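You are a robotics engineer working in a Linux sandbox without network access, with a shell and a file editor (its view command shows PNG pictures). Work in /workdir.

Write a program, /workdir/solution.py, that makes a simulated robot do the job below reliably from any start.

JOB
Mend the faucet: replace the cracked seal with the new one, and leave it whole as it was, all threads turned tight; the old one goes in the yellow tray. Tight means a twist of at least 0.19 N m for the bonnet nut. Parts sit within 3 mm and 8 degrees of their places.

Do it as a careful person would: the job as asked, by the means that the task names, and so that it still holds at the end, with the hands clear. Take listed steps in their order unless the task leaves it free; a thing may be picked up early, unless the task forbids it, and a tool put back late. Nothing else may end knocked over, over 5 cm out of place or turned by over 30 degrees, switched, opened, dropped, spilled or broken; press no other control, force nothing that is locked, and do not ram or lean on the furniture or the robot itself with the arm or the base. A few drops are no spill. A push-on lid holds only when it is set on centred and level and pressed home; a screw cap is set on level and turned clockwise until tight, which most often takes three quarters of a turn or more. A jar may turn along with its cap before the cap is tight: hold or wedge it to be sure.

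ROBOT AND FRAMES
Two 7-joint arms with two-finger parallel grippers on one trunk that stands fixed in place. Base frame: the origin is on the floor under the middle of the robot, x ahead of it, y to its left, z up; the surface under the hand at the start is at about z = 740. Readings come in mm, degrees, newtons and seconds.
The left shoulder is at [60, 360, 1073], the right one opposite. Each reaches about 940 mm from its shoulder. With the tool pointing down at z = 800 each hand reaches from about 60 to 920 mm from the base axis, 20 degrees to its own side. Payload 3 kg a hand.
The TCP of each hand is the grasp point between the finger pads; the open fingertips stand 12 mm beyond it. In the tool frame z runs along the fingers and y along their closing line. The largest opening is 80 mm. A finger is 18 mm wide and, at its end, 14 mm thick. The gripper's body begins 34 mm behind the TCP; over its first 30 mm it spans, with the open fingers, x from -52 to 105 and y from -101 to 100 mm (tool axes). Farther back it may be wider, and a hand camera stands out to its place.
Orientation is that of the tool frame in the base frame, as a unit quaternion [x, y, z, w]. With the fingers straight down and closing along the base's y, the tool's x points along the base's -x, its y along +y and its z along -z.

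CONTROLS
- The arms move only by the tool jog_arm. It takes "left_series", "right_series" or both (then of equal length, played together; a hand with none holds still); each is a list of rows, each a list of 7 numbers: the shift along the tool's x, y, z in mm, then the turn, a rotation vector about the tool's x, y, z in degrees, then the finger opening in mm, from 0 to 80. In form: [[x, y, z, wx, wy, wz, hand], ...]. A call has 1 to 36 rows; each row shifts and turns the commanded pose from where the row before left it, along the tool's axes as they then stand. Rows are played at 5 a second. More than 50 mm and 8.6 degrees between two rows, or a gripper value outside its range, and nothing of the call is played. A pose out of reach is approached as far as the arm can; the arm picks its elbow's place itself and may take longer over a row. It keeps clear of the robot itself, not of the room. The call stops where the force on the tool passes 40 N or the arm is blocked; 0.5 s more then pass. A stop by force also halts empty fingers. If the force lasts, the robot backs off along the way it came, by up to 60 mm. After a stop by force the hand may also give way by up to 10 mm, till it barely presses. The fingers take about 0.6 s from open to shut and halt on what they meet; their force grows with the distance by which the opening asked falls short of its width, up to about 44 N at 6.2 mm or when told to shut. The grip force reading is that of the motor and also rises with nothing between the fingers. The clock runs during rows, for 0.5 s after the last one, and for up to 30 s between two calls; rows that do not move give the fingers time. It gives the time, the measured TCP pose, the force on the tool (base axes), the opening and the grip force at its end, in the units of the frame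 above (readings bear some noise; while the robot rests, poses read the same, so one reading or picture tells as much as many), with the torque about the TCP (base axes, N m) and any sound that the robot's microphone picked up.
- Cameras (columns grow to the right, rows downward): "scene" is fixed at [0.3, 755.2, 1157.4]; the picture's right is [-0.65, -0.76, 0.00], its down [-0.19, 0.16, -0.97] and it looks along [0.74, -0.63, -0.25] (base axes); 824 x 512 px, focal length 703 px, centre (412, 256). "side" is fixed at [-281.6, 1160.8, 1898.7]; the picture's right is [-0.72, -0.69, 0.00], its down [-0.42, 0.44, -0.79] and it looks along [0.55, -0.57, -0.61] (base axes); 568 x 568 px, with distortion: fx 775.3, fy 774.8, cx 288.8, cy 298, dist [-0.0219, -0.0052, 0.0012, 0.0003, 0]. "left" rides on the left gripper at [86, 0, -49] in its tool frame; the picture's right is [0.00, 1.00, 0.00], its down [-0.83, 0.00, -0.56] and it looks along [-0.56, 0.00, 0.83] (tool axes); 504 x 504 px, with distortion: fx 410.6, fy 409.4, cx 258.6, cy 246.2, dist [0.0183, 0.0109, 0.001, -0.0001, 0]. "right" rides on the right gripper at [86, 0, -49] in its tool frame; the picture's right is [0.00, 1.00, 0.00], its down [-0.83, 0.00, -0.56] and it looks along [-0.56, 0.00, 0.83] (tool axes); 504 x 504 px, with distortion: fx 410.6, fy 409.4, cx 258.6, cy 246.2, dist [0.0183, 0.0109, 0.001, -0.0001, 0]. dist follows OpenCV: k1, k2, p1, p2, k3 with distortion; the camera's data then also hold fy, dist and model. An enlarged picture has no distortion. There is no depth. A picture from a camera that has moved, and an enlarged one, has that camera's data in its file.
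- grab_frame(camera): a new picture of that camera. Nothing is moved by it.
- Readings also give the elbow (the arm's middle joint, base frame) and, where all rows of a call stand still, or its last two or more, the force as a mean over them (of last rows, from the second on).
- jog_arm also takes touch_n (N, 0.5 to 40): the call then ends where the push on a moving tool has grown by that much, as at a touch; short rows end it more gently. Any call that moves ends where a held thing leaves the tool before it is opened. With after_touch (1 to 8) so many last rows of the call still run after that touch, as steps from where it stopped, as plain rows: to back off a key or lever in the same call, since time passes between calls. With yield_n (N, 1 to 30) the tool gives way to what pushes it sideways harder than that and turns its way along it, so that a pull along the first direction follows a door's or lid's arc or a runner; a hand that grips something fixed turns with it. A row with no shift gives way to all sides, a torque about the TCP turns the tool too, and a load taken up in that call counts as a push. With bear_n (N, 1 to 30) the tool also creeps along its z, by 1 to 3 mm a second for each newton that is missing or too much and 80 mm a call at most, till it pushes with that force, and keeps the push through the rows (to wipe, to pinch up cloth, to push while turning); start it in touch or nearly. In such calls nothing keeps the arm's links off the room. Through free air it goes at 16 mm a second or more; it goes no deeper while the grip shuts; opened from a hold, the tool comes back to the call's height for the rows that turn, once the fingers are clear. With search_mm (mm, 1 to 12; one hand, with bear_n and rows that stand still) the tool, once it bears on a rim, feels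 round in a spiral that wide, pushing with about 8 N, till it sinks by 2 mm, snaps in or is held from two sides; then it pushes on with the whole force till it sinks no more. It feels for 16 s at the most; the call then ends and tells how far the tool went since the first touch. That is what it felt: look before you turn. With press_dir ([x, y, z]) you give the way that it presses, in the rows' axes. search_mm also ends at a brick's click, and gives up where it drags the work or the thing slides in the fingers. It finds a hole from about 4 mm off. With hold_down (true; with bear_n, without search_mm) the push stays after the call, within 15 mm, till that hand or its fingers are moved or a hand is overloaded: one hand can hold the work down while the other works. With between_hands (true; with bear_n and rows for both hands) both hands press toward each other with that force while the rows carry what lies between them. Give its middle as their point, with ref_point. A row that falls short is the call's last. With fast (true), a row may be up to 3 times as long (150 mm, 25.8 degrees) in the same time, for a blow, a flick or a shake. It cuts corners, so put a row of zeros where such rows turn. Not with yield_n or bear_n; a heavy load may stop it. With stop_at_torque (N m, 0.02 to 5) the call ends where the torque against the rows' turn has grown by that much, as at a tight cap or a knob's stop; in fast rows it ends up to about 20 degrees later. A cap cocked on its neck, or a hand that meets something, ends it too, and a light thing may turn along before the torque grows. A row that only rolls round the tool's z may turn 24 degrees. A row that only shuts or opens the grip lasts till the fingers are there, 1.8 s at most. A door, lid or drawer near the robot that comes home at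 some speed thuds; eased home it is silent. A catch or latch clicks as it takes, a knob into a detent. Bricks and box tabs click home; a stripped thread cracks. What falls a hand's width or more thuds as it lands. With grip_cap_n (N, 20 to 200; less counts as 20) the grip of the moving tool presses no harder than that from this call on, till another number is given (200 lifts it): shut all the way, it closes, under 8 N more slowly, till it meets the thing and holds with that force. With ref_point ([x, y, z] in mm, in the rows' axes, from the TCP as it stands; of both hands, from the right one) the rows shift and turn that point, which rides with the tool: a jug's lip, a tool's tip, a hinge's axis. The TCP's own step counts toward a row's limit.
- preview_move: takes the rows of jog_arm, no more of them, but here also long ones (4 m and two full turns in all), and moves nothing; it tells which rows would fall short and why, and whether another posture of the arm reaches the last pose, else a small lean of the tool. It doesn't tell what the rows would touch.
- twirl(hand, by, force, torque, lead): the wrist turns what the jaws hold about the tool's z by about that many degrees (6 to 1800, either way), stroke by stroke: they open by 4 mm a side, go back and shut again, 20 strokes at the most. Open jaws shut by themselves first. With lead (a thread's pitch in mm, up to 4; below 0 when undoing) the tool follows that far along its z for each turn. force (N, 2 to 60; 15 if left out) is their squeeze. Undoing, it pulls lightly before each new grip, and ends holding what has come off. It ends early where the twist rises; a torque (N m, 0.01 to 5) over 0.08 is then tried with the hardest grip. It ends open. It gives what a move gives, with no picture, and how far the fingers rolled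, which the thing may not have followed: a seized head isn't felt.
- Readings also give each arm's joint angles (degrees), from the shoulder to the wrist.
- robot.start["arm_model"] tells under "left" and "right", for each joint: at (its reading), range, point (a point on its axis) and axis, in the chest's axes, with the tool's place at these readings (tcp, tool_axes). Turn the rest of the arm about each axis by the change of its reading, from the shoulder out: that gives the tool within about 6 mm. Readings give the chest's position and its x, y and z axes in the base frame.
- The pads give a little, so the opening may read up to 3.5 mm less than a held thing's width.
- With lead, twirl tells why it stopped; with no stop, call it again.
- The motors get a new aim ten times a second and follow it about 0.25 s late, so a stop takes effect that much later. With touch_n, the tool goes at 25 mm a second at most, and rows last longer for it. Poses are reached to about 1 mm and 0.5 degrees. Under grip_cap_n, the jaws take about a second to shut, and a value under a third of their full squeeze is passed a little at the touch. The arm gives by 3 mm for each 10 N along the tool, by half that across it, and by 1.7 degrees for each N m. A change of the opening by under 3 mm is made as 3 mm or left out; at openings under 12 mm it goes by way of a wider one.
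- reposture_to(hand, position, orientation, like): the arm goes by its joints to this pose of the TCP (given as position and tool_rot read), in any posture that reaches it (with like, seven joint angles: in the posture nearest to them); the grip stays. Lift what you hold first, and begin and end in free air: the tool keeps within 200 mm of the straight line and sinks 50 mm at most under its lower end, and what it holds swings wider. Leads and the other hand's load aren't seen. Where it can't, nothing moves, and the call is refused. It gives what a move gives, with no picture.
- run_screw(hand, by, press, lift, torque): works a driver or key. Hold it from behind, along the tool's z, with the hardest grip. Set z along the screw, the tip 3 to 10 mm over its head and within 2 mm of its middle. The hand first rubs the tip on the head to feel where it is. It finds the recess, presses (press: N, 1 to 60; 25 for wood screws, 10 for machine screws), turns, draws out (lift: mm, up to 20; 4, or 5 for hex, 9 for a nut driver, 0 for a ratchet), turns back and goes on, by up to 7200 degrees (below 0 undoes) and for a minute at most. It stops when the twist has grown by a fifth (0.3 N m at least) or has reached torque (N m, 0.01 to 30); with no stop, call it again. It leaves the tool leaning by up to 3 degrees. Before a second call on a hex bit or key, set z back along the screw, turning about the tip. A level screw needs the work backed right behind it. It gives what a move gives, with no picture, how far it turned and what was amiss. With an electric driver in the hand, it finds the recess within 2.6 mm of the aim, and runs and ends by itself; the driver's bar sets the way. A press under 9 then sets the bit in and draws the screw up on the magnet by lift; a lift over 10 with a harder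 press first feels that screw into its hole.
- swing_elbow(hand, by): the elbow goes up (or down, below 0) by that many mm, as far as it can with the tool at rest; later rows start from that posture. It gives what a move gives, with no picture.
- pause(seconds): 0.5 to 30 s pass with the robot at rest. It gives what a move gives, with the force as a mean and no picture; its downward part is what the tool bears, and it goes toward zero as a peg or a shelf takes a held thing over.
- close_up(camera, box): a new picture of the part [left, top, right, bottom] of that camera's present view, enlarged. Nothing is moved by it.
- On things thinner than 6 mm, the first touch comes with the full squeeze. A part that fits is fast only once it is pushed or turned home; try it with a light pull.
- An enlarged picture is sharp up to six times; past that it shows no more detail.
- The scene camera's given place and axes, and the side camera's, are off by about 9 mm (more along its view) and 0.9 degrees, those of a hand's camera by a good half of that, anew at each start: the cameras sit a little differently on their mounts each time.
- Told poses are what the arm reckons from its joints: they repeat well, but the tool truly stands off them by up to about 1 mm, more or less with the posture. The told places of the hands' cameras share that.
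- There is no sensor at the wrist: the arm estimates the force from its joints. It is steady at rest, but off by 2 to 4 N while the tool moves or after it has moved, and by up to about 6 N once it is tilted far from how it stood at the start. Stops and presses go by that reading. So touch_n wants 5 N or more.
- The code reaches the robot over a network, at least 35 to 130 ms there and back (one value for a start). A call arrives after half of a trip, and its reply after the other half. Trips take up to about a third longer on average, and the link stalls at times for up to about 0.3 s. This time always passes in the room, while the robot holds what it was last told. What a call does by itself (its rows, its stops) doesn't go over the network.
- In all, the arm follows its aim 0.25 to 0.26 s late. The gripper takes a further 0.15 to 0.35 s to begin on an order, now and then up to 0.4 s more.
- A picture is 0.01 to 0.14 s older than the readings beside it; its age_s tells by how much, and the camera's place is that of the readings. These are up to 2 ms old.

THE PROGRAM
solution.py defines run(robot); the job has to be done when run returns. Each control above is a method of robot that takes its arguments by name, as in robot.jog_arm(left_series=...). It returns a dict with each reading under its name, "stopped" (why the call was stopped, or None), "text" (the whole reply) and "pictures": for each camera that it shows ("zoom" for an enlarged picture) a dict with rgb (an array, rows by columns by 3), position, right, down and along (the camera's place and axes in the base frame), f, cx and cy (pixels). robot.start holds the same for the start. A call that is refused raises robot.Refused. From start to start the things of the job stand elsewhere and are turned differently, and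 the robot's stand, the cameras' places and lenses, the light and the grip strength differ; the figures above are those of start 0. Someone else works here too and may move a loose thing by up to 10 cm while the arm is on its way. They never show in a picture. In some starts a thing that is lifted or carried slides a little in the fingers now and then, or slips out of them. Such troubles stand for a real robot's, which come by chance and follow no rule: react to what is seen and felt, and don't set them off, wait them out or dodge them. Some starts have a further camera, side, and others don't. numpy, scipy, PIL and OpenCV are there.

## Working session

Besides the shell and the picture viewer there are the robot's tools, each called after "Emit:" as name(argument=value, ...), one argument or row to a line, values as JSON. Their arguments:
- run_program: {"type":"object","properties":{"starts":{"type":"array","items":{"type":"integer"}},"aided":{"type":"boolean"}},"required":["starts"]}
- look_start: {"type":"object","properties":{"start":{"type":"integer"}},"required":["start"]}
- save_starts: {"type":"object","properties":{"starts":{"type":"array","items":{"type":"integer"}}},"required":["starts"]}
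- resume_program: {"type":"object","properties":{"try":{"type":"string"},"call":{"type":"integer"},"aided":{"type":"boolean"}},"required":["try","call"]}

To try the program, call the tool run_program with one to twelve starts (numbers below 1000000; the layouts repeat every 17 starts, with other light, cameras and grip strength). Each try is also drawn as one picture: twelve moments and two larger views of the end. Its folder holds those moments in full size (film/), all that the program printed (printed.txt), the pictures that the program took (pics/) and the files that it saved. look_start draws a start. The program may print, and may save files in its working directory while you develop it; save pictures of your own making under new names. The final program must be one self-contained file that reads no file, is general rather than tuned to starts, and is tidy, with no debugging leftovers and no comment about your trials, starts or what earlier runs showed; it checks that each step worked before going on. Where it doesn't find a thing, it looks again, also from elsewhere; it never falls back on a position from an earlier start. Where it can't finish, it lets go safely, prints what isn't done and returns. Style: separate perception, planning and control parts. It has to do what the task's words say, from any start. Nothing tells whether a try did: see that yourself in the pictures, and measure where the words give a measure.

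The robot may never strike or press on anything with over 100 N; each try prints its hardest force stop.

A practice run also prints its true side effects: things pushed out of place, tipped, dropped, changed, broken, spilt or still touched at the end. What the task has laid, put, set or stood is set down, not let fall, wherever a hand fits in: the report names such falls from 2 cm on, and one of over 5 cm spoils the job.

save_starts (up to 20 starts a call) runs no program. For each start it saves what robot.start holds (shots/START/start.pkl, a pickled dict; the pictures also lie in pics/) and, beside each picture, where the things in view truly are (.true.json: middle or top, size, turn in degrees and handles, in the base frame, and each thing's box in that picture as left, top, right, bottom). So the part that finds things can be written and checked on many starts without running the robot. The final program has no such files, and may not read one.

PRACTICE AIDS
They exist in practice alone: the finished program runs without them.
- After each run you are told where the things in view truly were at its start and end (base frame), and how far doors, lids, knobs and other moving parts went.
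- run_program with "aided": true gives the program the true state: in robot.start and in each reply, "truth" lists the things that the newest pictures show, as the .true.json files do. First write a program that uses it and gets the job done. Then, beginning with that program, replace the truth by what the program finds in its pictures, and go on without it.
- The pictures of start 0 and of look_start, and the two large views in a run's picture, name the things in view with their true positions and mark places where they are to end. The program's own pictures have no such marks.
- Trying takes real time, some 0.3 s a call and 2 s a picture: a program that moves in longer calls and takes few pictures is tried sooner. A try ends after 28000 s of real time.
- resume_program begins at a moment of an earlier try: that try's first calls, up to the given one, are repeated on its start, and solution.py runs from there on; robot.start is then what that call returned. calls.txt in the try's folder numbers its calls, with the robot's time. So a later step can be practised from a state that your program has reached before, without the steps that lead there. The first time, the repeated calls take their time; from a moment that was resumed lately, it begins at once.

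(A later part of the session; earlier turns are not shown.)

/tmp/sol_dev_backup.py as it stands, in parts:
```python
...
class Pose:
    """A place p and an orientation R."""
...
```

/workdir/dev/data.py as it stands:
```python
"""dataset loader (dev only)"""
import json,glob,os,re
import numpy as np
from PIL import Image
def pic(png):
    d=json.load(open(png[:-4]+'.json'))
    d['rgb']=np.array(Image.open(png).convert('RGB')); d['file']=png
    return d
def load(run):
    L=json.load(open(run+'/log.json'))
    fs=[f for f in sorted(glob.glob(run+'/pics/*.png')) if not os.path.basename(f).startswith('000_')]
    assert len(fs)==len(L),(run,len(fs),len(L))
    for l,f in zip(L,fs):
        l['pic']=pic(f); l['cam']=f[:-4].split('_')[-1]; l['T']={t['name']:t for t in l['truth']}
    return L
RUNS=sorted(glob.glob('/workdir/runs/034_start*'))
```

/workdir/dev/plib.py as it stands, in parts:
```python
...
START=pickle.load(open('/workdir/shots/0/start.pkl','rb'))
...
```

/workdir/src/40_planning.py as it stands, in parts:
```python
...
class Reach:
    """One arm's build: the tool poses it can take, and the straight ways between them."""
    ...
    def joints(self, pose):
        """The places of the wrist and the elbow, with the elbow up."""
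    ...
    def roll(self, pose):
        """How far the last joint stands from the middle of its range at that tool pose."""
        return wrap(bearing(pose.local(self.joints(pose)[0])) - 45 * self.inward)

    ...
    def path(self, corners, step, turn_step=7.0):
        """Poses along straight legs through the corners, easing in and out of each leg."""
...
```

```bash
cd /workdir && cat src/30_perception.py; cat dev/armat.py; cat dev/plib.py
```

```text
# ---------------------------------------------------------------- perception

# Each colour's range of greenness and of warmth, as log ratios counted from the table's own.
COLOURS = {
    "table": ((-0.045, 0.2), (-0.2, 0.25)),
    "grey": ((-0.25, -0.05), (-0.17, 0.33)),
    "navy": ((-0.25, 0.0), (-0.7, -0.13)),
    "blue": ((-0.3, 0.4), (-4.0, -0.55)),
    "red": ((-3.0, -0.35), (0.4, 4.0)),
    "brown": ((-0.25, 0.03), (0.3, 1.1)),
    "brass": ((0.06, 2.0), (0.5, 4.0)),
}
SHADES = {**{name: name for name in COLOURS}, "chrome": "grey"}
NUMBERS = {name: list(COLOURS).index(shade) for name, shade in SHADES.items()}


class Camera:
    """A hand's camera: how it sits off its told place, and the tint in which it shows the table."""

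    def __init__(self):
        self.mount, self.cast = Pose(), None

    def balance(self, tints):
        """Takes the cast out of a picture's tints; the first picture has to show mostly table."""
        if self.cast is None:
            pixels = tints.reshape(-1, 2)
            self.cast = np.median(pixels[pixels[:, 0] > np.percentile(pixels[:, 0], 30)], axis=0)
        return tints - self.cast


class View:
    """One picture freed of distortion, its camera's pose, and the fingers that stand in it."""

    def __init__(self, picture, camera, fingers=()):
        self.focus = np.array([picture["f"], picture.get("fy", picture["f"])])
        self.centre = np.array([picture["cx"], picture["cy"]])
        axes = np.transpose([picture["right"], picture["down"], picture["along"]])
        self.told = Pose(picture["position"], Rotation.from_matrix(axes).as_matrix())
        self.camera, self.fingers = self.told @ camera.mount, list(fingers)
        lens = np.eye(3)
        lens[[0, 1], [0, 1]], lens[:2, 2] = self.focus, self.centre
        rgb = cv2.undistort(np.float32(picture["rgb"]), lens, np.array(picture.get("dist", [0.0] * 5)))
        self.size = np.array(rgb.shape[1::-1])
        self.image = cv2.GaussianBlur(np.log(rgb + 30), (0, 0), 0.8)
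        red, green, blue = cv2.split(np.log(cv2.GaussianBlur(rgb, (0, 0), 1.5) + 4))
        self.tints = camera.balance(np.dstack([green - (red + blue) / 2, red - blue]))
        hidden = [self.cover(pose.carry(solid.corners)) for shape, pose in self.fingers for solid in shape.solids]
        self.colours = {name: self.likeness(*ranges) * ~np.any(hidden, axis=0) for name, ranges in COLOURS.items()}

    def likeness(self, greenness, warmth):
        """For each pixel, from 1 (well within these ranges) to -1."""
        low, high = np.transpose([greenness, warmth])
        within = np.minimum(self.tints - low, high - self.tints) / (0.02, 0.08)
        return np.float32(within.min(2).clip(-1, 1))

    def project(self, points):
        """The pixels of points, and how many pixels a millimetre spans there."""
        local = self.camera.local(points)
        depth = np.maximum(local[..., 2], 1e-3)
        return local[..., :2] / depth[..., None] * self.focus + self.centre, self.focus[0] / depth

    def holds(self, pixels):
        return ((pixels > 5) & (pixels < self.size - 6)).all(-1)

    def cover(self, corners):
        """The pixels that a convex solid with these corners covers, and a few more round them."""
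        ahead = self.camera.local(corners)[:, 2] - 15
        front, back = corners[ahead > 0], corners[ahead <= 0]
        share = ahead[ahead > 0, None] / (ahead[ahead > 0, None] - ahead[ahead <= 0])
        cuts = front[:, None] + share[..., None] * (back - front[:, None])
        mask = np.zeros(self.size[::-1], np.uint8)
        if len(front):
            hull = cv2.convexHull(np.int32(self.project(np.vstack([front, *cuts]))[0]))
            cv2.polylines(cv2.fillConvexPoly(mask, hull, 1), [hull], True, 1, 9)
        return mask > 0

    def nearest(self, things, rays):
        """How far each ray runs till it meets a finger or one of the placed shapes."""
        runs = [shape.hit(pose, self.camera.p, rays)[0] for shape, pose in [*self.fingers, *things]]
        return np.min([np.full(len(rays), np.inf), *runs], axis=0)


def sample(image, pixels):
    pixels = np.float32(pixels)
    return cv2.remap(image, pixels[..., 0], pixels[..., 1], cv2.INTER_LINEAR, borderMode=cv2.BORDER_REPLICATE)


class Outline:
    """A shape's visible edges in a view, each point paired with the sharp edge nearest to it."""

    def __init__(self, view, shape, pose, others, reach):
        points, directions = shape.edges(pose, view.camera.p)
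        sight = pose.carry(points) - view.camera.p
        pixels, scale = view.project(pose.carry(points))
        seen = view.holds(pixels)
        seen[seen] = (view.nearest([(shape, pose), *others], unit(sight[seen]))
                      > np.linalg.norm(sight[seen], axis=1) - 0.5)
        self.view, self.points = view, points[seen]
        pixels, scale = pixels[seen], scale[seen]
        along = unit(view.project(pose.carry(self.points + directions[seen]))[0] - pixels)
        self.normals = along[:, ::-1] * (1, -1)
        self.targets, self.weights = pixels, np.zeros(len(pixels))
        if len(pixels):
            spread = np.maximum(reach * scale, 1.5)
            offsets, self.weights = self.search(pixels, along, spread)
            self.targets = pixels + self.normals * offsets[:, None]
        self.grain = np.maximum(0.15 * scale, 0.5)

    def search(self, pixels, along, spread):
        """Looks across the edges; a shadow's soft border is told from a thing's by its width."""
        half = int(min(2.5 * spread.max(), 50)) + 6
        steps = np.arange(-half, half + 1)
        across = pixels[:, None] + self.normals[:, None] * steps[:, None]
        profiles = np.mean([sample(self.view.image, across + along[:, None] * k) for k in (-2, 0, 2)], axis=0)
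        slopes = np.gradient(profiles, axis=1)
        soft = cv2.GaussianBlur(slopes, (17, 1), 4.0)
        tint = slopes - slopes.mean(2, keepdims=True)
        strength = np.linalg.norm(slopes - soft + 1.5 * tint, axis=2) * ((slopes * (slopes - soft)).sum(2) > 0)
        before, here, after = strength[:, :-2], strength[:, 1:-1], strength[:, 2:]
        merit = (here / (here + 0.04) * np.exp(-(steps[1:-1] / spread[:, None]) ** 2 / 2)
                 * (here >= before) * (here > after) * self.view.holds(across[:, 1:-1]))
        best = np.arange(len(pixels)), merit.argmax(1)
        before, here, after = before[best], here[best], after[best]
        finer = (after - before) / (2 * np.maximum(2 * here - before - after, 1e-6))
        return steps[1:-1][best[1]] + finer.clip(-1, 1), (merit[best] > 0) * here ** 2 / (here ** 2 + 0.025 ** 2)

    def misses(self, pose):
        pixels = self.view.project(pose.carry(self.points))[0]
        return ((pixels - self.targets) * self.normals).sum(1) / self.grain


def fit_outline(views, shape, pose, slack, others=(), reaches=(3.0, 2.0, 1.2, 0.8, 0.5), axes=np.eye(3)):
    """Draws a pose onto the edges in the views; slack is how far it may shift and turn along the axes.
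    Returns the pose and the share of its edges that the pictures bear out."""
    def posed(by):
        shift, twist = (by * slack).reshape(2, 3) @ axes.T
        return pose.turned(twist, pose.carry(shape.middle)).moved(shift)

    def misses(by):
        place = posed(by)
        return np.concatenate([outline.misses(place) for outline in outlines])

    change, ones = np.zeros(6), np.eye(6)
    for reach in reaches:
        outlines = [Outline(view, shape, posed(change), others, reach) for view in views]
        trust = np.concatenate([outline.weights for outline in outlines])
        for _ in range(3):
            miss = misses(change)
            slopes = np.transpose([(misses(change + step) - miss) / 1e-3 for step in ones * 1e-3])
            weighted = slopes.T * 0.1 * trust / (1 + (miss / (3 * reach)) ** 2) ** 2
            change = change - np.linalg.solve(weighted @ slopes + ones, weighted @ miss + change)
    return posed(change), trust @ np.exp(-(misses(change) / 2.5) ** 2) / max(len(trust), 30)


def best(fits):
    return max(fits, key=lambda fit: fit[1])


class Evidence:
    """A view's colours, less what the things already known account for."""

    def __init__(self, view, known):
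        self.view, self.known = view, known
        maps = {name: image.copy() for name, image in view.colours.items()}
        for shape, pose in known:
            for solid in shape.solids:
                covered = view.cover(pose.carry(solid.corners))
                names = [SHADES[solid.colour]] if solid.colour else ["grey", "navy", "brown"]
                for name in names + ["navy"] * (solid.colour == "chrome"):
                    np.maximum(maps["table"], view.colours[name], out=maps["table"], where=covered)
                    np.minimum(maps[name], 0, out=maps[name], where=covered)
        self.maps = np.pad([maps[name] for name in COLOURS], ((0, 0), (1, 1), (1, 1)))

    def at(self, points, colours):
        """How well each point shows the colour of that number; 0 outside the picture."""
        pixels = (self.view.project(points)[0] + 1.5).clip(0, self.view.size + 1).astype(int)
        return self.maps[colours, pixels[..., 1], pixels[..., 0]]

    def merit(self, shape, pose, shifts):
        """For each shift of the pose: does the shape show its colours, with the table's round it?"""
        eye, middle = self.view.camera.p, pose.carry(shape.middle)
        pixel, scale = self.view.project(middle)
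        if scale > 20 or (np.abs(pixel - self.view.centre) > self.view.size / 2 + scale * shape.radius).any():
            return np.zeros(len(shifts))
        side = np.linspace(-1.25, 1.25, 36) * shape.radius
        sheet = np.stack([*np.meshgrid(side, side), np.zeros((36, 36))], -1).reshape(-1, 3)
        rays = unit(Pose(middle, turn(swing(UP, unit(eye - middle)))).carry(sheet) - eye)
        runs, solids, normals = shape.hit(pose, eye, rays)
        inside = np.isfinite(runs)
        around = (cv2.dilate(np.uint8(inside.reshape(36, 36)), np.ones((5, 5))).ravel() > 0) & ~inside
        runs[~inside] = np.linalg.norm(middle - eye)
        colours = np.array([solid.colour or "" for solid in shape.solids])[solids]
        mirrored = rays[:, 2] - 2 * (rays * normals).sum(1) * normals[:, 2]
        inside &= (colours != "") & ((colours != "chrome") | (mirrored > 0.15))
        weights = 0.7 * inside / max(inside.sum(), 1) + 0.3 * around / max(around.sum(), 1)
        used = np.flatnonzero(weights)
        used = used[self.view.nearest(self.known, rays[used]) > runs[used] - 8]
        numbers = [NUMBERS[colours[i] if inside[i] else "table"] for i in used]
        points = eye + rays[used] * runs[used, None]
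        return self.at(points + shifts[:, None], np.array(numbers, int)) @ weights[used]


def square(half, count):
    """A level grid of shifts."""
    side = np.linspace(-half, half, count)
    return np.array([(x, y, 0) for x in side for y in side])


def level_grid(bounds, z):
    xs, ys = (np.arange(low, high, 5.0) for low, high in zip(*bounds))
    return np.stack(np.meshgrid(xs, ys, z, indexing="ij"), -1)[:, :, 0]


def table_bounds(views):
    """The lowest and the highest x and y of the table top, as far as the views show it."""
    grid = level_grid([(0, -1200), (1500, 1200)], TABLE)
    shown = np.max([Evidence(view, []).at(grid, NUMBERS["table"]) for view in views], axis=0) > 0.5
    _, patches = cv2.connectedComponents(cv2.morphologyEx(np.uint8(shown), cv2.MORPH_OPEN, np.ones((9, 9))))
    top = grid[patches == np.bincount(patches.ravel())[1:].argmax() + 1, :2]
    return np.percentile(top, (0.3, 99.7), axis=0)


def likely_places(evidence, thing, bounds, count):
    """The places within the bounds where the most of the thing's colour is unaccounted for."""
    grid, size = level_grid(bounds, TABLE + min(thing.shape.middle[2], 40)), min(thing.shape.radius, 150)
    shown = np.max([item.at(grid, NUMBERS[thing.colour]) for item in evidence], axis=0).clip(0)
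    shown = cv2.GaussianBlur(shown, (0, 0), size / 15, borderType=cv2.BORDER_CONSTANT)
    places = []
    while len(places) < count and shown.max() > 0.05:
        places.append(grid.reshape(-1, 3)[shown.argmax()])
        shown[np.linalg.norm(grid - places[-1], axis=2) < 1.2 * size] = 0
    return places


def match_colours(evidence, shape, guesses, span, turn_span):
    """Slides and turns the guesses to where the colours agree best; gives (pose, merit), best first."""
    def slid(pose, shifts):
        merit = sum(item.merit(shape, pose, shifts) for item in evidence)
        return pose.moved(shifts[merit.argmax()]), merit.max()

    fits = sorted((slid(guess, square(span, 15)) for guess in guesses), key=lambda fit: -fit[1])[:5]
    for share in (0.5, 0.25, 0.12):
        fits = [best(slid(pose.turned(UP * angle, pose.carry(shape.middle)), square(span * share / 2, 7))
                     for angle in {-share * turn_span, 0.0, share * turn_span}) for pose, _ in fits]
    return sorted(fits, key=lambda fit: -fit[1])[:3]


def fit_thing(views, thing, guesses, slack, known):
    """The best fit of a thing from any of the guesses, turned about its axis as its marks show."""
    reaches = np.array([4.0, 2.5, 1.5, 0.9, 0.5]) * max(thing.shape.radius / 80, 1)
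    pose, support = best(fit_outline(views, thing.shape, guess, slack, known, reaches) for guess in guesses)
    spins = [fit_outline(views, thing.shape, spun, slack, known, reaches[2:]) for spun in thing.spun(pose)]
    return best([(pose, support + 0.005), *spins])


def colour_merit(evidence, thing, pose):
    return max(item.merit(thing.shape, pose, np.zeros((1, 3)))[0] for item in evidence)


def fit_resting(evidence, thing, guesses):
    """Fits a thing that rests near one of the guesses, and scores it by its edges and its colours.
    Several views may also show that a part lies propped on something."""
    views, known = [item.view for item in evidence], evidence[0].known
    slack = (5, 5, 0.5, 0.3, 0.3, 10) if abs(guesses[0].R[2, 2]) > 0.999 else (5, 5, 1.5, 5, 5, 10)
    pose, support = fit_thing(views, thing, guesses, slack, known)
    if len(views) > 1 and isinstance(thing, Part):
        propped, more = fit_outline(views, thing.shape, pose, (5, 5, 4, 12, 12, 12), known, (6, 4, 2, 1, 0.5))
        if more > support + 0.12 and thing.shape.lowest(propped) > TABLE - 2:
            pose, support = propped, more
    return pose, support * colour_merit(evidence, thing, pose)


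def identify(views, thing, known, bounds, level=TABLE):
    """Where within the bounds the thing most likely rests, and its score there."""
    evidence = [Evidence(view, known) for view in views]
    places, matches = likely_places(evidence, thing, bounds, 3), []
    for rest in thing.rests:
        guesses = [pose for place in places for pose in thing.postures(rest, place, level)]
        matches += match_colours(evidence, thing.shape, guesses, min(0.8 * thing.shape.radius, 120), 20)
    least = 0.6 * max([merit for _, merit in matches], default=0)
    return best([(None, 0.0), *(fit_resting(evidence, thing, thing.both_ways(pose))
                                for pose, merit in matches if merit > least)])


def track(view, thing, known):
    """The pose and score of a thing that should rest about where it was seen or put."""
    evidence = [Evidence(view, known)]
    nearby, _ = match_colours(evidence, thing.shape, [thing.pose], 14, 8)[0]
    return fit_resting(evidence, thing, [thing.pose, nearby])


def fit_stacked(views, part, guesses, known, slack=(0.5, 0.5, 3, 2, 2, 6)):
    """The pose and score of a part on the faucet; its score is nil where the colours speak against it."""
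    pose, support = fit_thing(views, part, guesses, slack, known)
    return pose, support * (colour_merit([Evidence(view, known) for view in views], part, pose) > -0.05)


def fit_held(view, part, pose, known):
    """The pose and score of a part that should be in the fingers, but may have slid down in them. One picture
    tells little of its distance: only a hard part's clear shift toward the camera or away is believed."""
    def fit(play):
        return best(fit_outline([view], part.shape, pose.raised(height), (3, play, 3, 3, 3, 5), known, axes=axes)
                    for height in (0, -4, -9))

    axes = turn(UP * view.camera.heading)
    slid = fit(0.1)
    free = slid if part.squeeze else fit(3)
    return free if abs((free[0].p - pose.p) @ axes[:, 1]) > 2.5 and free[1] > slid[1] + 0.1 else slid


def calibrate(views, shape, pose, slack):
    """From one camera's views of an upright shape from several sides: the camera's true mount, the
    shape's pose (slack is how far it may shift), and how well the pictures bear them out."""
    def posed(by):
        mount = Pose(by[:3] * (4, 4, 6), turn(by[3:6] * 0.45))
        return mount, pose.turned(UP * by[6] * slack / 3).moved((*by[7:] * slack, 0))

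    def misses(by):
        mount, place = posed(by)
        return np.concatenate([by, *(weight * ((told @ mount).carry(points) - place.carry(anchors)).ravel()
                                     for told, points, weight in sightings)])

    anchors = np.array([(-40, -40, 20), (40, -40, 170), (40, 40, 20), (-40, 40, 170)])
    change = np.zeros(9)
    for _ in range(2):
        mount, place = posed(change)
        sightings = []
        for view in views:
            view.camera = view.told @ mount
            guesses = place, match_colours([Evidence(view, [])], shape, [place], 20, 0)[0][0]
            own, support = best(fit_outline([view], shape, guess, (8, 8, 8, 0.3, 0.3, 1), (), (7, 5, 3, 2, 1.2, 0.7))
                                for guess in guesses)
            weight = 1400 * support ** 3 / np.linalg.norm(own.p - view.camera.p)
            sightings.append((view.told, view.camera.local(own.carry(anchors)), weight))
        change = least_squares(misses, change, loss="soft_l1").x
    mount, place = posed(change)
    for view in views:
        view.camera = view.told @ mount
    return mount, place, fit_outline(views, shape, place, np.zeros(6), (), [0.7])[1]
import json,sys,numpy as np
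from scipy.spatial.transform import Rotation
L=json.load(open(f'/workdir/runs/{sys.argv[1]}/arm.json')); a,b=int(sys.argv[2]),int(sys.argv[3]); s=sys.argv[4] if len(sys.argv)>4 else 'left'
for r in L:
    if a<=r['call']<=b:
        R=Rotation.from_quat(r[s+'_tool_rot']).as_matrix()
        print(r['call'],np.round(r[s+'_position'],1),'h%.0f'%np.degrees(np.arctan2(R[1,0],R[0,0])),'z',np.round(R[:,2],3),np.round(r[s+'_joint angles']).astype(int),np.round(r[s+'_elbow']).astype(int))
import sys; sys.path.insert(0,'/workdir/dev')
from data import *
import pickle,time
for f in sorted(glob.glob('/workdir/src/[1-4]*.py')): exec(compile(open(f).read(),f,'exec'))
np.set_printoptions(precision=1, suppress=True, linewidth=200)
START=pickle.load(open('/workdir/shots/0/start.pkl','rb'))
def planners(b):
    l,r=Reach(START,'left'),Reach(START,'right'); return Planner(b,l,r),Planner(b,r,l)
def restore(run,call):
    st=pickle.load(open(f'/workdir/runs/{run}/state_{call:03d}.pkl','rb')); b=Bench(); b.enclose(st['bounds'])
    for t in b.things:
        p=st['poses'].get(t.name); t.put(None if p is None else Pose(*p),t.name in st['fitted'])
    cams={}
    for s,c in st['cams'].items(): cams[s]=Camera(); cams[s].mount=Pose(*c[:2]); cams[s].cast=c[2]
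    return b,cams
def desc(g): return f"{g.p} h{bearing(turn(-swing(-UP,g.R[:,2]))@g.R[:,0]):.0f} l{np.linalg.norm(swing(-UP,g.R[:,2]))*np.sign(g.R[2,0]):.0f}"
def why(P,pose,gap,load=None,but=None,margin=1.5):
    b=P.bench; limbs=P.reach.limbs(pose,gap)
    if limbs is None: return '. '
    if not P.handy(pose): return ', '
    limbs+=[(load[0].shape, pose @ load[1])] if load else []
    for n,(s,p) in zip('ffhwap',limbs):
        for t in b.things:
            if t.pose is not None and t is not but and s.meets(p,t.shape,t.pose,margin): return n+t.name[0].upper()
        for o in b.walls:
            if s.meets(p,*o,margin): return n+'W'
        for o in P.other_arm:
            if s.meets(p,*o,margin): return n+'A'
    return 'ok'
```

```bash
cd /workdir && for r in 084_start167 084_start168; do echo == $r; grep -n -i "blocked" runs/$r/printed.txt | cut -c1-220 | head -10; done; grep -l -i "blocked" runs/0[6-8]*/printed.txt; cat runs/084_start168/calls.txt | head -5; ls runs/084_start168 | head -30
```

```text
== 084_start167
613:   STOPPED 1767 stopped in row 24 (right hand): the arm was blocked (forearm on something outside); the commanded pose is now the measured one
870:   STOPPED 2514 stopped in row 24 (right hand): the arm was blocked (forearm on something outside); the commanded pose is now the measured one
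== 084_start168
93:   STOPPED 208 stopped in row 16 (right hand): the arm was blocked (forearm on something outside); the commanded pose is now the measured one
197:   STOPPED 508 stopped in row 15 (right hand): the arm was blocked (forearm on something outside); the commanded pose is now the measured one
219:   STOPPED 573 stopped in row 16 (right hand): the arm was blocked (forearm on something outside); the commanded pose is now the measured one
304:   STOPPED 812 stopped in row 15 (right hand): the arm was blocked (forearm on something outside); the commanded pose is now the measured one
538:   STOPPED 1477 stopped in row 16 (right hand): the arm was blocked; the commanded pose is now the measured one
609:   STOPPED 1672 stopped in row 15 (right hand): the arm was blocked (forearm on something outside); the commanded pose is now the measured one
runs/061_start14/printed.txt
runs/061_start15/printed.txt
runs/064_start1/printed.txt
runs/066_start18/printed.txt
runs/084_start167/printed.txt
runs/084_start168/printed.txt
1 1.8 s jog_arm
2 2.6 s reposture_to
3 4.9 s jog_arm
4 5.0 s grab_frame
5 6.0 s jog_arm
arm.json
calls.txt
film
film.png
log.json
pics
printed.txt
solution.py
state_028.pkl
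state_051.pkl
state_072.pkl
state_091.pkl
state_111.pkl
```

View /workdir/start0/pics/000_side.png

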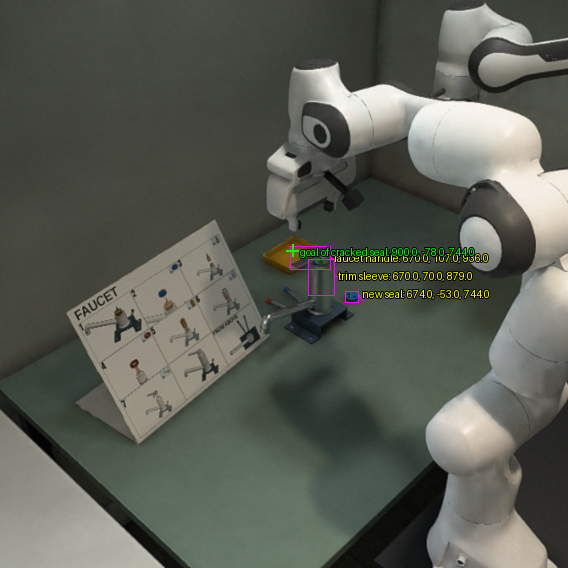

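```bash
cd /workdir && python3 dev/armat.py 084_start168 204 211 right; python3 dev/armat.py 084_start168 505 510 right; python3 dev/armat.py 084_start168 570 574 right; python3 dev/armat.py 084_start168 809 813 right; python3 dev/armat.py 084_start168 1475 1478 right;  python3 dev/armat.py 084_start167 1764 1768 right; python3 - <<'EOF'
import pickle,glob
for r in ('084_start167','084_start168'):
    f=sorted(glob.glob(f'/workdir/runs/{r}/state_*.pkl'))[0]
    st=pickle.load(open(f,'rb')); print(r, st['bounds'], st['start']['chest position'], st['start']['arm_model']['right']['point'][0])
EOF
for r in 061_start14 061_start15 064_start1 066_start18; do grep -i blocked runs/$r/printed.txt | cut -c1-160 | head -3; done
```

```text
204 [ 479.8 -329.7 1248.1] h-180 z [-0.24   0.004 -0.971] [ 17 -15 -12 107  -1 102   6] [  60 -377 1399]
206 [ 479.9 -329.7 1248.1] h-180 z [-0.24   0.004 -0.971] [ 17 -15 -12 107  -1 102   6] [  61 -377 1399]
207 [ 479.8 -330.  1248.1] h-180 z [-0.24   0.004 -0.971] [ 17 -15 -12 107  -1 102   6] [  60 -377 1399]
208 [ 400.1 -356.9 1177.6] h-109 z [-0.093 -0.311 -0.946] [ 24 -36 -10 136 -22  90 -53] [ -42 -423 1377]
209 [ 479.9 -329.5 1248.7] h-180 z [-0.242  0.004 -0.97 ] [ 13 -15  -8 106  -1 102   5] [  60 -371 1399]
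210 [ 479.6 -329.8 1248.6] h-180 z [-0.242  0.003 -0.97 ] [ 17 -15 -11 106  -1 102   6] [  60 -376 1399]
211 [ 480.6 -329.5 1247.6] h180 z [-0.238 -0.003 -0.971] [ 17 -15 -11 107  -2 102   7] [  61 -376 1399]
506 [ 480.2 -330.  1248.2] h-180 z [-0.248  0.001 -0.969] [ 19 -15 -13 106  -2 102   6] [  62 -379 1399]
507 [ 480.1 -330.2 1248.2] h-180 z [-0.248  0.001 -0.969] [ 19 -15 -13 106  -2 102   6] [  62 -379 1399]
508 [ 404.3 -356.  1182.2] h-114 z [-0.088 -0.282 -0.956] [ 28 -36 -14 134 -22  91 -48] [ -37 -433 1376]
509 [ 480.3 -329.7 1248.9] h-180 z [-0.244 -0.002 -0.97 ] [ 17 -15 -11 106  -1 102   6] [  62 -376 1399]
510 [ 480.2 -329.8 1248.9] h-180 z [-0.244 -0.    -0.97 ] [ 17 -15 -11 106  -1 102   6] [  62 -376 1399]
571 [ 480.2 -330.  1248.3] h-180 z [-0.242  0.002 -0.97 ] [ 19 -15 -13 106  -2 102   7] [  61 -379 1399]
572 [ 480.2 -330.2 1248.2] h-180 z [-0.242  0.002 -0.97 ] [ 19 -15 -13 106  -2 102   7] [  61 -380 1399]
573 [ 393.6 -338.9 1084.7] h-101 z [-0.063 -0.333 -0.941] [ 29 -36 -14 149 -26  78 -52] [ -34 -434 1377]
574 [ 480.7 -330.2 1247.5] h180 z [-0.246 -0.001 -0.969] [ 16 -15 -11 106  -1 102   6] [  63 -375 1399]
810 [ 480.4 -329.9 1248.3] h180 z [-0.242 -0.001 -0.97 ] [ 20 -15 -14 106  -2 102   7] [  62 -380 1399]
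811 [ 480.1 -330.1 1248.3] h180 z [-0.242 -0.001 -0.97 ] [ 20 -15 -14 106  -2 102   7] [  61 -380 1399]
812 [ 402.7 -354.6 1179. ] h-111 z [-0.088 -0.294 -0.952] [ 24 -36 -11 135 -21  90 -52] [ -41 -422 1377]
813 [ 480.1 -329.5 1248.5] h-180 z [-0.238 -0.004 -0.971] [ 13 -15  -8 106  -1 102   6] [  60 -372 1399]
1475 [ 480.1 -330.  1248.1] h-180 z [-0.244 -0.    -0.97 ] [ 19 -15 -13 106  -2 102   6] [  61 -379 1399]
1476 [ 480.1 -330.1 1248.1] h-180 z [-0.244 -0.    -0.97 ] [ 19 -15 -13 106  -2 102   6] [  61 -379 1399]
1477 [ 400.5 -356.1 1176.6] h-110 z [-0.085 -0.301 -0.95 ] [ 24 -36 -11 136 -22  90 -52] [ -43 -424 1376]
1478 [ 480.  -329.7 1248.3] h180 z [-0.242 -0.001 -0.97 ] [ 13 -15  -8 106  -1 102   6] [  60 -371 1399]
1765 [ 479.9 -330.3 1247.9] h180 z [-0.238 -0.002 -0.971] [  6 -15  -2 107   0 102   4] [  59 -363 1400]
1766 [ 479.9 -330.4 1247.9] h180 z [-0.238 -0.002 -0.971] [  6 -15  -2 107   0 102   4] [  59 -363 1400]
1767 [ 376.9 -348.2  978.7] h-44 z [-0.225  0.132 -0.965] [  21  -28  -24  158   -3   61 -134] [  -4 -420 1388]
1768 [ 479.6 -330.  1248.6] h-180 z [-0.24   0.002 -0.971] [  2 -15   2 107   1 102   3] [  58 -357 1400]
084_start167 [[ 300. -530.]
 [1050.  680.]] [-0.0, -0.1, 1073.1] [60.0, -360.0, 0.0]
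084_start168 [[ 300. -525.]
 [1030.  705.]] [-0.0, 0.1, 1073.2] [60.0, -360.0, 0.0]
   STOPPED 253 stopped in row 24 (left hand): the arm was blocked (forearm on something outside); the commanded pose is now the measured one
   STOPPED 275 stopped in row 3 (left hand): the arm was blocked (forearm on something outside); the commanded pose is now the measured one
   STOPPED 276 stopped in row 3 (left hand): the arm was blocked (forearm on something outside); the commanded pose is now the measured one
   STOPPED 177 stopped in row 23 (right hand): the arm was blocked (forearm on something outside); the commanded pose is now the measured one
   STOPPED 270 stopped in row 28 (right hand): the arm was blocked; the commanded pose is now the measured one
   STOPPED 52 stopped in row 10 (right hand): the arm was blocked (forearm on something outside); the commanded pose is now the measured one
   STOPPED 442 stopped in row 2 (left hand): the arm was blocked; the commanded pose is now the measured one
```

```bash
cd /workdir && python3 - <<'EOF'
import json,glob,pickle,os,numpy as np
rows=[]
for d in sorted(glob.glob('runs/0[6-8]*')):
    f=d+'/arm.json'
    if not os.path.exists(f): continue
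    L=json.load(open(f))
    st=sorted(glob.glob(d+'/state_*.pkl'))
    wall=pickle.load(open(st[0],'rb'))['bounds'][0][1] if st else np.nan
    r=min(L,key=lambda r:r['right_elbow'][1])
    rows.append((r['right_elbow'][1]-wall,d,r['call'],np.round(r['right_elbow']),np.round(r['right_position']),np.round(r['right_joint angles']).astype(int),wall))
rows=[r for r in rows if np.isfinite(r[0])]
rows.sort(key=lambda r:r[0])
for r in rows[:30]: print('%.0f'%r[0],*r[1:])
print(len(rows), np.percentile([r[0] for r in rows],[25,50,75]))
EOF
python3 - <<'EOF'
import pickle
s=pickle.load(open('/workdir/shots/0/start.pkl','rb'))
import pprint; pprint.pprint(s['arm_model']['right'],width=200)
EOF
python3 dev/armat.py 066_start18 50 53 right; python3 dev/armat.py 064_start1 268 271 right; python3 dev/armat.py 061_start15 175 178 right
```

```text
62 runs/064_start1 52 [ 300. -568. 1149.] [ 701. -130. 1007.] [ -56   74   84  112  -63   33 -192] -630.0
89 runs/084_start168 273 [ -33. -436. 1377.] [ 393. -337. 1082.] [ 29 -36 -14 149 -26  77 -53] -525.0
98 runs/061_start15 270 [  12. -432. 1388.] [ 344. -319.  938.] [  32  -27  -26  163  -13   58 -153] -530.0
101 runs/084_start167 494 [  12. -429. 1389.] [ 387. -336.  972.] [  28  -26  -28  157   -4   59 -143] -530.0
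111 runs/084_start176 658 [ -62. -414. 1371.] [ 389. -360. 1170.] [ 20 -39  -7 139 -22  88 -62] -525.0
146 runs/061_start8 230 [  68. -429. 1392.] [ 479. -330. 1247.] [ 50 -20 -38 107  -9 103  15] -575.0
153 runs/078_start147 3 [  59. -367. 1400.] [ 480. -330. 1248.] [  9 -15  -5 107   0 102   5] -520.0
154 runs/067_start108 68 [  60. -366. 1400.] [ 480. -330. 1248.] [  8 -15  -4 106   0 102   4] -520.0
154 runs/075_start133 3 [  60. -371. 1399.] [ 480. -330. 1248.] [ 13 -15  -8 106   0 102   5] -525.0
154 runs/084_start166 175 [ -63. -411. 1371.] [ 389. -362. 1170.] [ 19 -39  -6 140 -22  88 -63] -565.0
157 runs/084_start172 3 [  59. -363. 1400.] [ 481. -329. 1248.] [  6 -15  -2 107   1 102   4] -520.0
158 runs/067_start113 3 [  58. -367. 1400.] [ 479. -330. 1248.] [  9 -15  -4 107   0 102   5] -525.0
159 runs/075_start138 3 [  60. -366. 1400.] [ 481. -331. 1248.] [  8 -15  -4 106   0 102   4] -525.0
160 runs/066_start1035 3 [  59. -365. 1400.] [ 480. -330. 1247.] [  8 -15  -3 107   0 102   4] -525.0
161 runs/061_start14 3 [  59. -364. 1400.] [ 480. -330. 1248.] [  7 -15  -3 107   0 102   4] -525.0
161 runs/066_start1018 3 [  59. -364. 1400.] [ 480. -330. 1248.] [  7 -15  -3 106   0 102   4] -525.0
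161 runs/060_start15 5 [  61. -369. 1399.] [ 480. -330. 1248.] [ 11 -15  -6 106   0 102   5] -530.0
162 runs/078_start150 3 [  59. -368. 1399.] [ 480. -330. 1249.] [ 10 -15  -5 107   0 102   5] -530.0
162 runs/067_start104 3 [  58. -363. 1400.] [ 479. -330. 1248.] [  6 -15  -2 107   0 102   4] -525.0
162 runs/074_start130 3 [  59. -363. 1400.] [ 480. -330. 1248.] [  6 -15  -2 107   0 102   4] -525.0
165 runs/074_start125 3 [  59. -360. 1400.] [ 480. -331. 1248.] [  3 -15   0 107   1 102   4] -525.0
165 runs/069_start116 3 [  59. -365. 1400.] [ 480. -330. 1248.] [  8 -15  -3 107   0 102   5] -530.0
165 runs/078_start142 3 [  58. -360. 1400.] [ 480. -330. 1248.] [  3 -15   0 107   1 102   4] -525.0
165 runs/078_start151 3 [  58. -365. 1400.] [ 480. -330. 1248.] [  8 -15  -4 107   0 102   4] -530.0
165 runs/082_start159 5 [  59. -360. 1400.] [ 480. -330. 1248.] [  3 -15   0 107   1 102   4] -525.0
165 runs/069_start117 3 [  59. -370. 1399.] [ 480. -330. 1249.] [ 12 -15  -7 107   0 102   5] -535.0
167 runs/082_start155 5 [  61. -363. 1400.] [ 480. -330. 1248.] [  6 -15  -2 106   1 102   4] -530.0
167 runs/075_start134 3 [  58. -363. 1400.] [ 480. -330. 1248.] [  6 -15  -2 107   0 102   4] -530.0
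171 runs/082_start164 3 [  58. -359. 1400.] [ 479. -330. 1248.] [  3 -15   0 107   1 102   4] -530.0
173 runs/075_start131 131 [ 292. -447. 1286.] [ 450. -170.  764.] [ -35   39   50  141  -68   32 -152] -620.0
104 [166.475 213.5   229.975]
{'at': [15.78, -10.25, 5.24, 114.5, 0.95, 75.74, 20.73],
 'axis': [[0.0, 0.0, 1.0], [-0.272, 0.9623, 0.0], [-0.1712, -0.0484, 0.984], [-0.3574, 0.9338, -0.0163], [0.9065, 0.3426, -0.2468], [-0.3536, 0.9354, -0.0001], [-0.0004, -0.0002, -1.0]],
 'point': [[60.0, -360.0, 0.0], [60.0, -360.0, 0.0], [5.9, -375.3, 311.0], [81.6, -346.1, 325.6], [448.3, -206.0, 310.7], [448.3, -206.0, 310.7], [530.6, -174.9, 203.7]],
 'range': [[-164.0, 164.0], [-99.0, 99.0], [-164.0, 164.0], [6.0, 174.0], [-164.0, 164.0], [-33.0, 179.0], [-209.0, 119.0]],
 'slides': [False, False, False, False, False, False, False],
 'tcp': [530.5, -174.9, 103.7],
 'tool_axes': [[-1.0, 0.0004, 0.0004], [0.0004, 1.0, -0.0002], [-0.0004, -0.0002, -1.0]]}
50 [ 479.8 -329.8 1248.2] h-180 z [-0.244  0.002 -0.97 ] [  3 -15   1 106   1 102   4] [  59 -359 1400]
52 [ 479.8 -329.8 1248.2] h-180 z [-0.244  0.002 -0.97 ] [  3 -15   1 106   1 102   4] [  59 -359 1400]
53 [ 479.8 -329.8 1248.2] h-180 z [-0.244  0.002 -0.97 ] [  3 -15   1 106   1 102   4] [  59 -359 1400]
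175 [ 479.9 -329.9 1247.7] h-180 z [-0.236  0.002 -0.972] [  7 -15  -3 107   0 102   4] [  58 -364 1400]
176 [ 480.  -329.9 1247.7] h-180 z [-0.236  0.002 -0.972] [  7 -15  -3 107   0 102   4] [  58 -364 1400]
177 [ 390.9 -362.6  973. ] h-37 z [-0.215  0.151 -0.965] [  24  -26  -28  156   -4   60 -142] [  11 -424 1389]
178 [ 480.1 -329.9 1248.6] h180 z [-0.244 -0.002 -0.97 ] [  4 -15   0 106   1 102   4] [  60 -360 1400]
```

```bash
cd /workdir && cat > dev/t_elbow2.py <<'EOF'
from plib import *
import json,os
R=Reach(START,'right'); out=[]
for d in sorted(glob.glob('/workdir/runs/0[6-8]*')):
    f=d+'/arm.json'
    if not os.path.exists(f): continue
    seen=set()
    for r in json.load(open(f)):
        key=tuple(np.round(np.array(r['right_position'])/15))
        if key in seen or r['call']<3: continue
        seen.add(key)
        pose=Pose(r['right_position'],Rotation.from_quat(r['right_tool_rot']).as_matrix())
        w,e=R.joints(pose); a=np.array(r['right_elbow'])
        out.append((a[1],e[1],e[0],np.linalg.norm((w-R.shoulder)[:2]),d[-12:],r['call'],pose.p,R.roll(pose),r['right_joint angles']))
out.sort(key=lambda o:o[0])
for o in out[:60]: print('act %.0f model y %.0f x %.0f span %.0f'%o[:4],*o[4:7],'roll %.0f'%o[7],np.round(o[8]).astype(int))
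print(len(out))
EOF
cd dev && python3 t_elbow2.py
```

```text
act -568 model y -316 x 230 span 513 s/064_start1 52 [ 701.1 -130.5 1007.2] roll -144 [ -56   74   84  112  -63   33 -192]
act -476 model y -318 x 199 span 301 s/064_start1 155 [ 419.3 -229.6  795.9] roll 82 [-55  30  61 160  10   3 -98]
act -465 model y -296 x 227 span 315 s/064_start1 151 [ 418.9 -209.5  765.8] roll 88 [-43  35  51 158  11  -3 -99]
act -465 model y -292 x 237 span 318 s/064_start1 152 [ 419.8 -210.3  755.1] roll 90 [-41  37  49 157  10  -4 -99]
act -465 model y -303 x 213 span 311 s/064_start1 149 [ 420.6 -208.9  782.2] roll 84 [-47  32  56 159  12   0 -98]
act -447 model y -274 x 236 span 348 075_start131 131 [ 449.8 -170.1  764.5] roll 154 [ -35   39   50  141  -68   32 -152]
act -447 model y -287 x 210 span 349 075_start131 135 [ 449.7 -169.5  797.8] roll 154 [ -41   34   57  143  -61   33 -156]
act -445 model y -279 x 226 span 348 075_start131 129 [ 449.9 -170.4  778. ] roll 154 [ -37   36   52  142  -65   32 -154]
act -445 model y -270 x 245 span 348 075_start131 132 [ 449.5 -170.2  752.9] roll 154 [ -34   40   48  140  -70   31 -150]
act -441 model y -283 x 223 span 344 067_start114 131 [ 449.8 -176.2  781.3] roll 155 [ -37   34   52  143  -64   30 -155]
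act -440 model y -290 x 208 span 342 067_start114 137 [ 450.7 -176.8  799.7] roll 155 [ -40   32   56  145  -60   30 -158]
act -440 model y -277 x 236 span 343 067_start114 133 [ 450.9 -176.5  764.9] roll 155 [ -34   37   48  142  -68   28 -152]
act -439 model y -274 x 244 span 343 067_start114 134 [ 450.9 -176.6  755.2] roll 155 [ -33   38   46  141  -70   28 -151]
act -436 model y -387 x -48 span 271 084_start168 273 [ 392.8 -337.4 1081.8] roll 17 [ 29 -36 -14 149 -26  77 -53]
act -436 model y -388 x -49 span 270 084_start168 361 [ 392.3 -337.7 1082.1] roll 17 [ 29 -36 -14 149 -26  78 -53]
act -432 model y -368 x 2 span 257 /061_start15 270 [ 344.5 -318.8  937.8] roll 119 [  32  -27  -26  163  -13   58 -153]
act -429 model y -360 x 11 span 287 084_start167 494 [ 387.  -336.5  971.8] roll 108 [  28  -26  -28  157   -4   59 -143]
act -427 model y -355 x 17 span 291 084_start167 1086 [ 392.7 -369.3  971.5] roll 106 [  24  -26  -30  156   -4   59 -141]
act -427 model y -368 x 16 span 240 084_start167 2687 [ 335.2 -284.2  907.1] roll 101 [  34  -25  -26  168   -1   46 -138]
act -427 model y -265 x 212 span 338 067_start109 179 [ 419.3 -135.1  779.5] roll 148 [ -33   36   54  144  -67   31 -146]
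act -424 model y -356 x 16 span 292 /061_start15 177 [ 390.9 -362.6  973. ] roll 106 [  24  -26  -28  156   -4   60 -142]
act -424 model y -370 x 18 span 240 084_start167 149 [ 330.4 -264.4  906.3] roll 101 [  36  -24  -25  168    0   45 -138]
act -424 model y -381 x -54 span 277 084_start168 1477 [ 400.5 -356.1 1176.6] roll 15 [ 24 -36 -11 136 -22  90 -52]
act -423 model y -382 x -52 span 279 084_start168 208 [ 400.1 -356.9 1177.6] roll 15 [ 24 -36 -10 136 -22  90 -53]
act -421 model y -357 x 7 span 283 084_start167 2514 [ 384.3 -354.7  971.8] roll 107 [  22  -26  -26  157   -3   59 -143]
act -420 model y -386 x -69 span 262 /061_start15 141 [ 389.2 -360.7 1169.2] roll 23 [ 22 -39  -8 139 -23  88 -62]
act -420 model y -358 x -3 span 278 084_start167 1767 [ 376.9 -348.2  978.7] roll 97 [  21  -28  -24  158   -3   61 -134]
act -419 model y -366 x 35 span 260 /061_start15 455 [ 342.  -294.7  906.3] roll 135 [  38  -21  -28  164  -13   51 -171]
act -417 model y -262 x 332 span 652 s/064_start1 53 [822.  -23.2 951.3] roll -158 [ -24   84   77   74  -59   36 -202]
act -417 model y -386 x -69 span 261 084_start167 119 [ 389.5 -359.7 1169.7] roll 23 [ 21 -39  -7 140 -22  88 -62]
act -416 model y -362 x 24 span 299 084_start167 2112 [ 397.4 -312.1  972.9] roll 106 [  28  -23  -24  155   -1   59 -144]
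act -411 model y -386 x -70 span 260 084_start166 175 [ 389.4 -361.6 1170. ] roll 23 [ 19 -39  -6 140 -22  88 -63]
act -410 model y -386 x -70 span 260 084_start176 308 [ 389.4 -360.6 1170.3] roll 23 [ 18 -39  -6 140 -22  88 -63]
act -409 model y -386 x -70 span 261 084_start174 99 [ 389.5 -361.  1169.8] roll 23 [ 18 -39  -6 140 -21  87 -63]
act -404 model y -273 x 240 span 386 067_start109 178 [ 485.7 -154.3  777.6] roll 82 [-25  34  43 136 -54  28 -89]
act -404 model y -286 x 249 span 435 075_start131 128 [ 545.  -171.4  803.7] roll 66 [-25  33  42 129 -43  33 -82]
act -404 model y -387 x -70 span 260 084_start169 177 [ 388.4 -361.  1170.3] roll 23 [ 17 -39  -4 140 -21  87 -64]
act -404 model y -386 x -70 span 260 074_start126 51 [ 389.9 -360.9 1169.8] roll 23 [ 16 -39  -4 140 -21  87 -64]
act -402 model y -386 x -71 span 259 s/061_start4 208 [ 388.7 -361.6 1170.1] roll 23 [ 16 -39  -4 140 -21  87 -64]
act -402 model y -387 x -69 span 261 /066_start18 197 [ 388.2 -360.5 1169.7] roll 23 [ 16 -38  -4 140 -21  87 -64]
act -399 model y -386 x -70 span 261 070_start115 49 [ 389.4 -361.  1169.9] roll 23 [ 15 -38  -3 140 -20  87 -65]
act -399 model y -386 x -70 span 261 s/061_start9 157 [ 389.8 -361.1 1169.7] roll 23 [ 15 -38  -3 140 -20  87 -65]
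act -399 model y -302 x 243 span 330 /066_start35 188 [ 420.6 -210.3  754.9] roll 92 [ -25   28   40  151   36   13 -134]
act -398 model y -386 x -68 span 263 /071_start12 166 [ 389.9 -361.1 1170.4] roll 23 [ 15 -38  -3 139 -20  87 -65]
act -397 model y -289 x 247 span 430 067_start114 130 [ 543.7 -176.9  805.1] roll 67 [-23  31  40 131 -41  31 -83]
act -395 model y -306 x 233 span 328 /066_start35 187 [ 420.7 -210.2  766.9] roll 91 [ -26   25   41  151   37   15 -134]
act -394 model y -355 x 260 span 379 075_start137 180 [ 433.9 -240.5  785.7] roll -74 [-17  25  19 141  49  50  23]
act -394 model y -358 x 70 span 283 084_start167 217 [ 369.3 -309.7  893.7] roll 135 [  34  -14  -27  161   -9   48 -174]
act -391 model y -247 x 360 span 658 s/064_start1 51 [821.7 -23.5 800. ] roll -149 [ -20   99   76   65  -66   31 -208]
act -391 model y -324 x 210 span 326 /066_start35 191 [ 427.1 -228.4  796. ] roll 88 [ -31   18   44  153   37   21 -134]
act -390 model y -311 x 220 span 325 /066_start35 185 [ 419.7 -210.2  781.1] roll 89 [ -27   22   43  152   38   17 -133]
act -389 model y -335 x 278 span 370 075_start137 177 [ 420.2 -210.4  755. ] roll -71 [-15  30  21 141  53  44  20]
act -387 model y -337 x 269 span 368 075_start137 176 [ 419.7 -210.3  767.3] roll -72 [-15  27  22 142  53  45  21]
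act -385 model y -384 x 244 span 578 s/061_start9 145 [ 715.  -465.1 1139.2] roll 38 [ -8  20   0  81  -5  80 -82]
act -385 model y -384 x 244 span 578 /071_start12 154 [ 716.  -464.7 1138.9] roll 38 [ -8  20   0  82  -5  79 -82]
act -385 model y -385 x 244 span 578 s/061_start4 196 [ 715.8 -465.4 1138.4] roll 38 [ -8  20   0  82  -5  79 -82]
act -384 model y -384 x 244 span 578 /066_start18 185 [ 714.8 -464.7 1140. ] roll 38 [ -7  20  -1  81  -5  80 -82]
act -383 model y -384 x 244 span 578 084_start174 82 [ 715.7 -465.1 1139.3] roll 38 [ -6  20  -2  82  -4  79 -82]
act -382 model y -349 x 252 span 373 074_start120 180 [ 434.  -234.9  788.2] roll -76 [-14  23  18 142  50  48  24]
act -380 model y -384 x 244 span 578 074_start126 39 [ 715.2 -465.5 1139.9] roll 38 [ -5  20  -4  81  -4  79 -83]
1165
```

```bash
cd /workdir && cat dev/ed.py && python3 - <<'EOF'
import pickle,glob
seen={}
for d in sorted(glob.glob('/workdir/runs/0[78]*')):
    st=sorted(glob.glob(d+'/state_*.pkl'))
    if st:
        n=int(d.split('start')[1]); s=pickle.load(open(st[0],'rb'))
        seen.setdefault(n%17,[]).append((n,s['bounds'].ravel().astype(int).tolist()))
for k in sorted(seen): print(k,seen[k][:3])
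EOF
H=40 W=140; grep -E 'INJECT|Trying|Stopped|mended|END|STOPPED|STEP' runs/084_start175/printed.txt | cut -c1-140
```

```text
def sub(f,a,b):
    f='/workdir/src/'+f if '/' not in f else f
    import glob; f=glob.glob(f+'*')[0]
    s=open(f).read(); assert s.count(a)==1,(f,a,s.count(a)); open(f,'w').write(s.replace(a,b))
def between(f,a,b,new):
    import glob; f=glob.glob('/workdir/src/'+f+'*')[0]
    s=open(f).read(); i=s.index(a); j=s.index(b,i) if b else len(s); open(f,'w').write(s[:i]+new+s[j:])
0 [(119, [300, -580, 1060, 690]), (136, [300, -580, 1040, 705]), (136, [300, -580, 1040, 700])]
1 [(120, [300, -625, 1035, 660]), (137, [300, -630, 1050, 670]), (154, [300, -630, 1040, 670])]
2 [(2, [300, -540, 1085, 710]), (121, [300, -535, 1100, 710]), (138, [305, -525, 1095, 710])]
3 [(122, [300, -580, 1040, 685]), (139, [300, -575, 1045, 680]), (139, [300, -575, 1045, 680])]
4 [(123, [300, -625, 1040, 665]), (140, [300, -620, 1040, 660]), (157, [300, -630, 1033, 660])]
5 [(124, [300, -590, 1045, 685]), (141, [300, -585, 1040, 685]), (158, [300, -580, 1045, 690])]
6 [(125, [300, -525, 1100, 710]), (142, [300, -525, 1090, 710]), (159, [300, -525, 1085, 710])]
7 [(126, [300, -660, 1040, 620]), (143, [300, -680, 1040, 625]), (160, [300, -665, 1030, 615])]
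8 [(127, [300, -570, 1090, 700]), (144, [300, -585, 1085, 700]), (161, [300, -575, 1090, 705])]
9 [(128, [300, -630, 1025, 665]), (145, [300, -625, 1050, 665]), (162, [295, -620, 1060, 660])]
10 [(129, [300, -585, 1030, 685]), (146, [300, -580, 1045, 685]), (163, [295, -570, 1035, 685])]
11 [(130, [300, -525, 1090, 690]), (147, [300, -520, 1095, 700]), (164, [295, -530, 1105, 695])]
12 [(12, [300, -620, 1080, 655]), (12, [300, -620, 1080, 655]), (131, [300, -620, 1090, 670])]
13 [(115, [300, -575, 1040, 685]), (132, [305, -570, 1040, 685]), (149, [300, -580, 1030, 680])]
14 [(133, [300, -525, 1040, 680]), (150, [300, -530, 1040, 680]), (167, [300, -530, 1050, 680])]
15 [(134, [295, -530, 1040, 705]), (151, [300, -530, 1035, 710]), (168, [300, -525, 1030, 705])]
16 [(135, [300, -585, 1040, 700]), (152, [300, -570, 1040, 705]), (169, [300, -580, 1045, 710])]
STEP survey  c0 t0 cpu1
STEP calibrate left c10 t10 cpu5
STEP calibrate right c20 t29 cpu12
STEP spot leaflet c28 t53 cpu15
STEP spot tray c28 t53 cpu17
STEP spot new seal c28 t53 cpu20
STEP take_off handle c28 t53 cpu31
STEP take_off sleeve c46 t102 cpu33
STEP take_off nut c62 t129 cpu36
INJECT nut (-53.4 -147.2 127.0) call 74
Trying again: the part slipped out of the fingers
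STEP take_off cartridge c86 t318 cpu50
INJECT cartridge (-51.3 63.4 132.7) call 94
Trying again: the part slipped out of the fingers
STEP discard cracked seal c120 t384 cpu70
STEP put_on new seal c161 t459 cpu79
STEP put_on cartridge c180 t489 cpu83
INJECT cartridge (-22.1 27.3 151.9) call 211
Trying again: the part slipped out of the fingers
Trying again: the cartridge does not sit right
STEP put_on ring c297 t675 cpu108
INJECT ring (-82.9 363.1 52.4) call 307
Trying again: the part slipped out of the fingers
STEP put_on nut c338 t743 cpu119
Trying again: the nut does not sit right
STEP put_on sleeve c382 t1073 cpu124
STEP put_on handle c404 t1113 cpu127
Trying again: the handle is not where it should be
STEP discard cracked seal c431 t1164 cpu143
The faucet is mended.
END calls 435 t1175 cpu144 elbow-368.0
```

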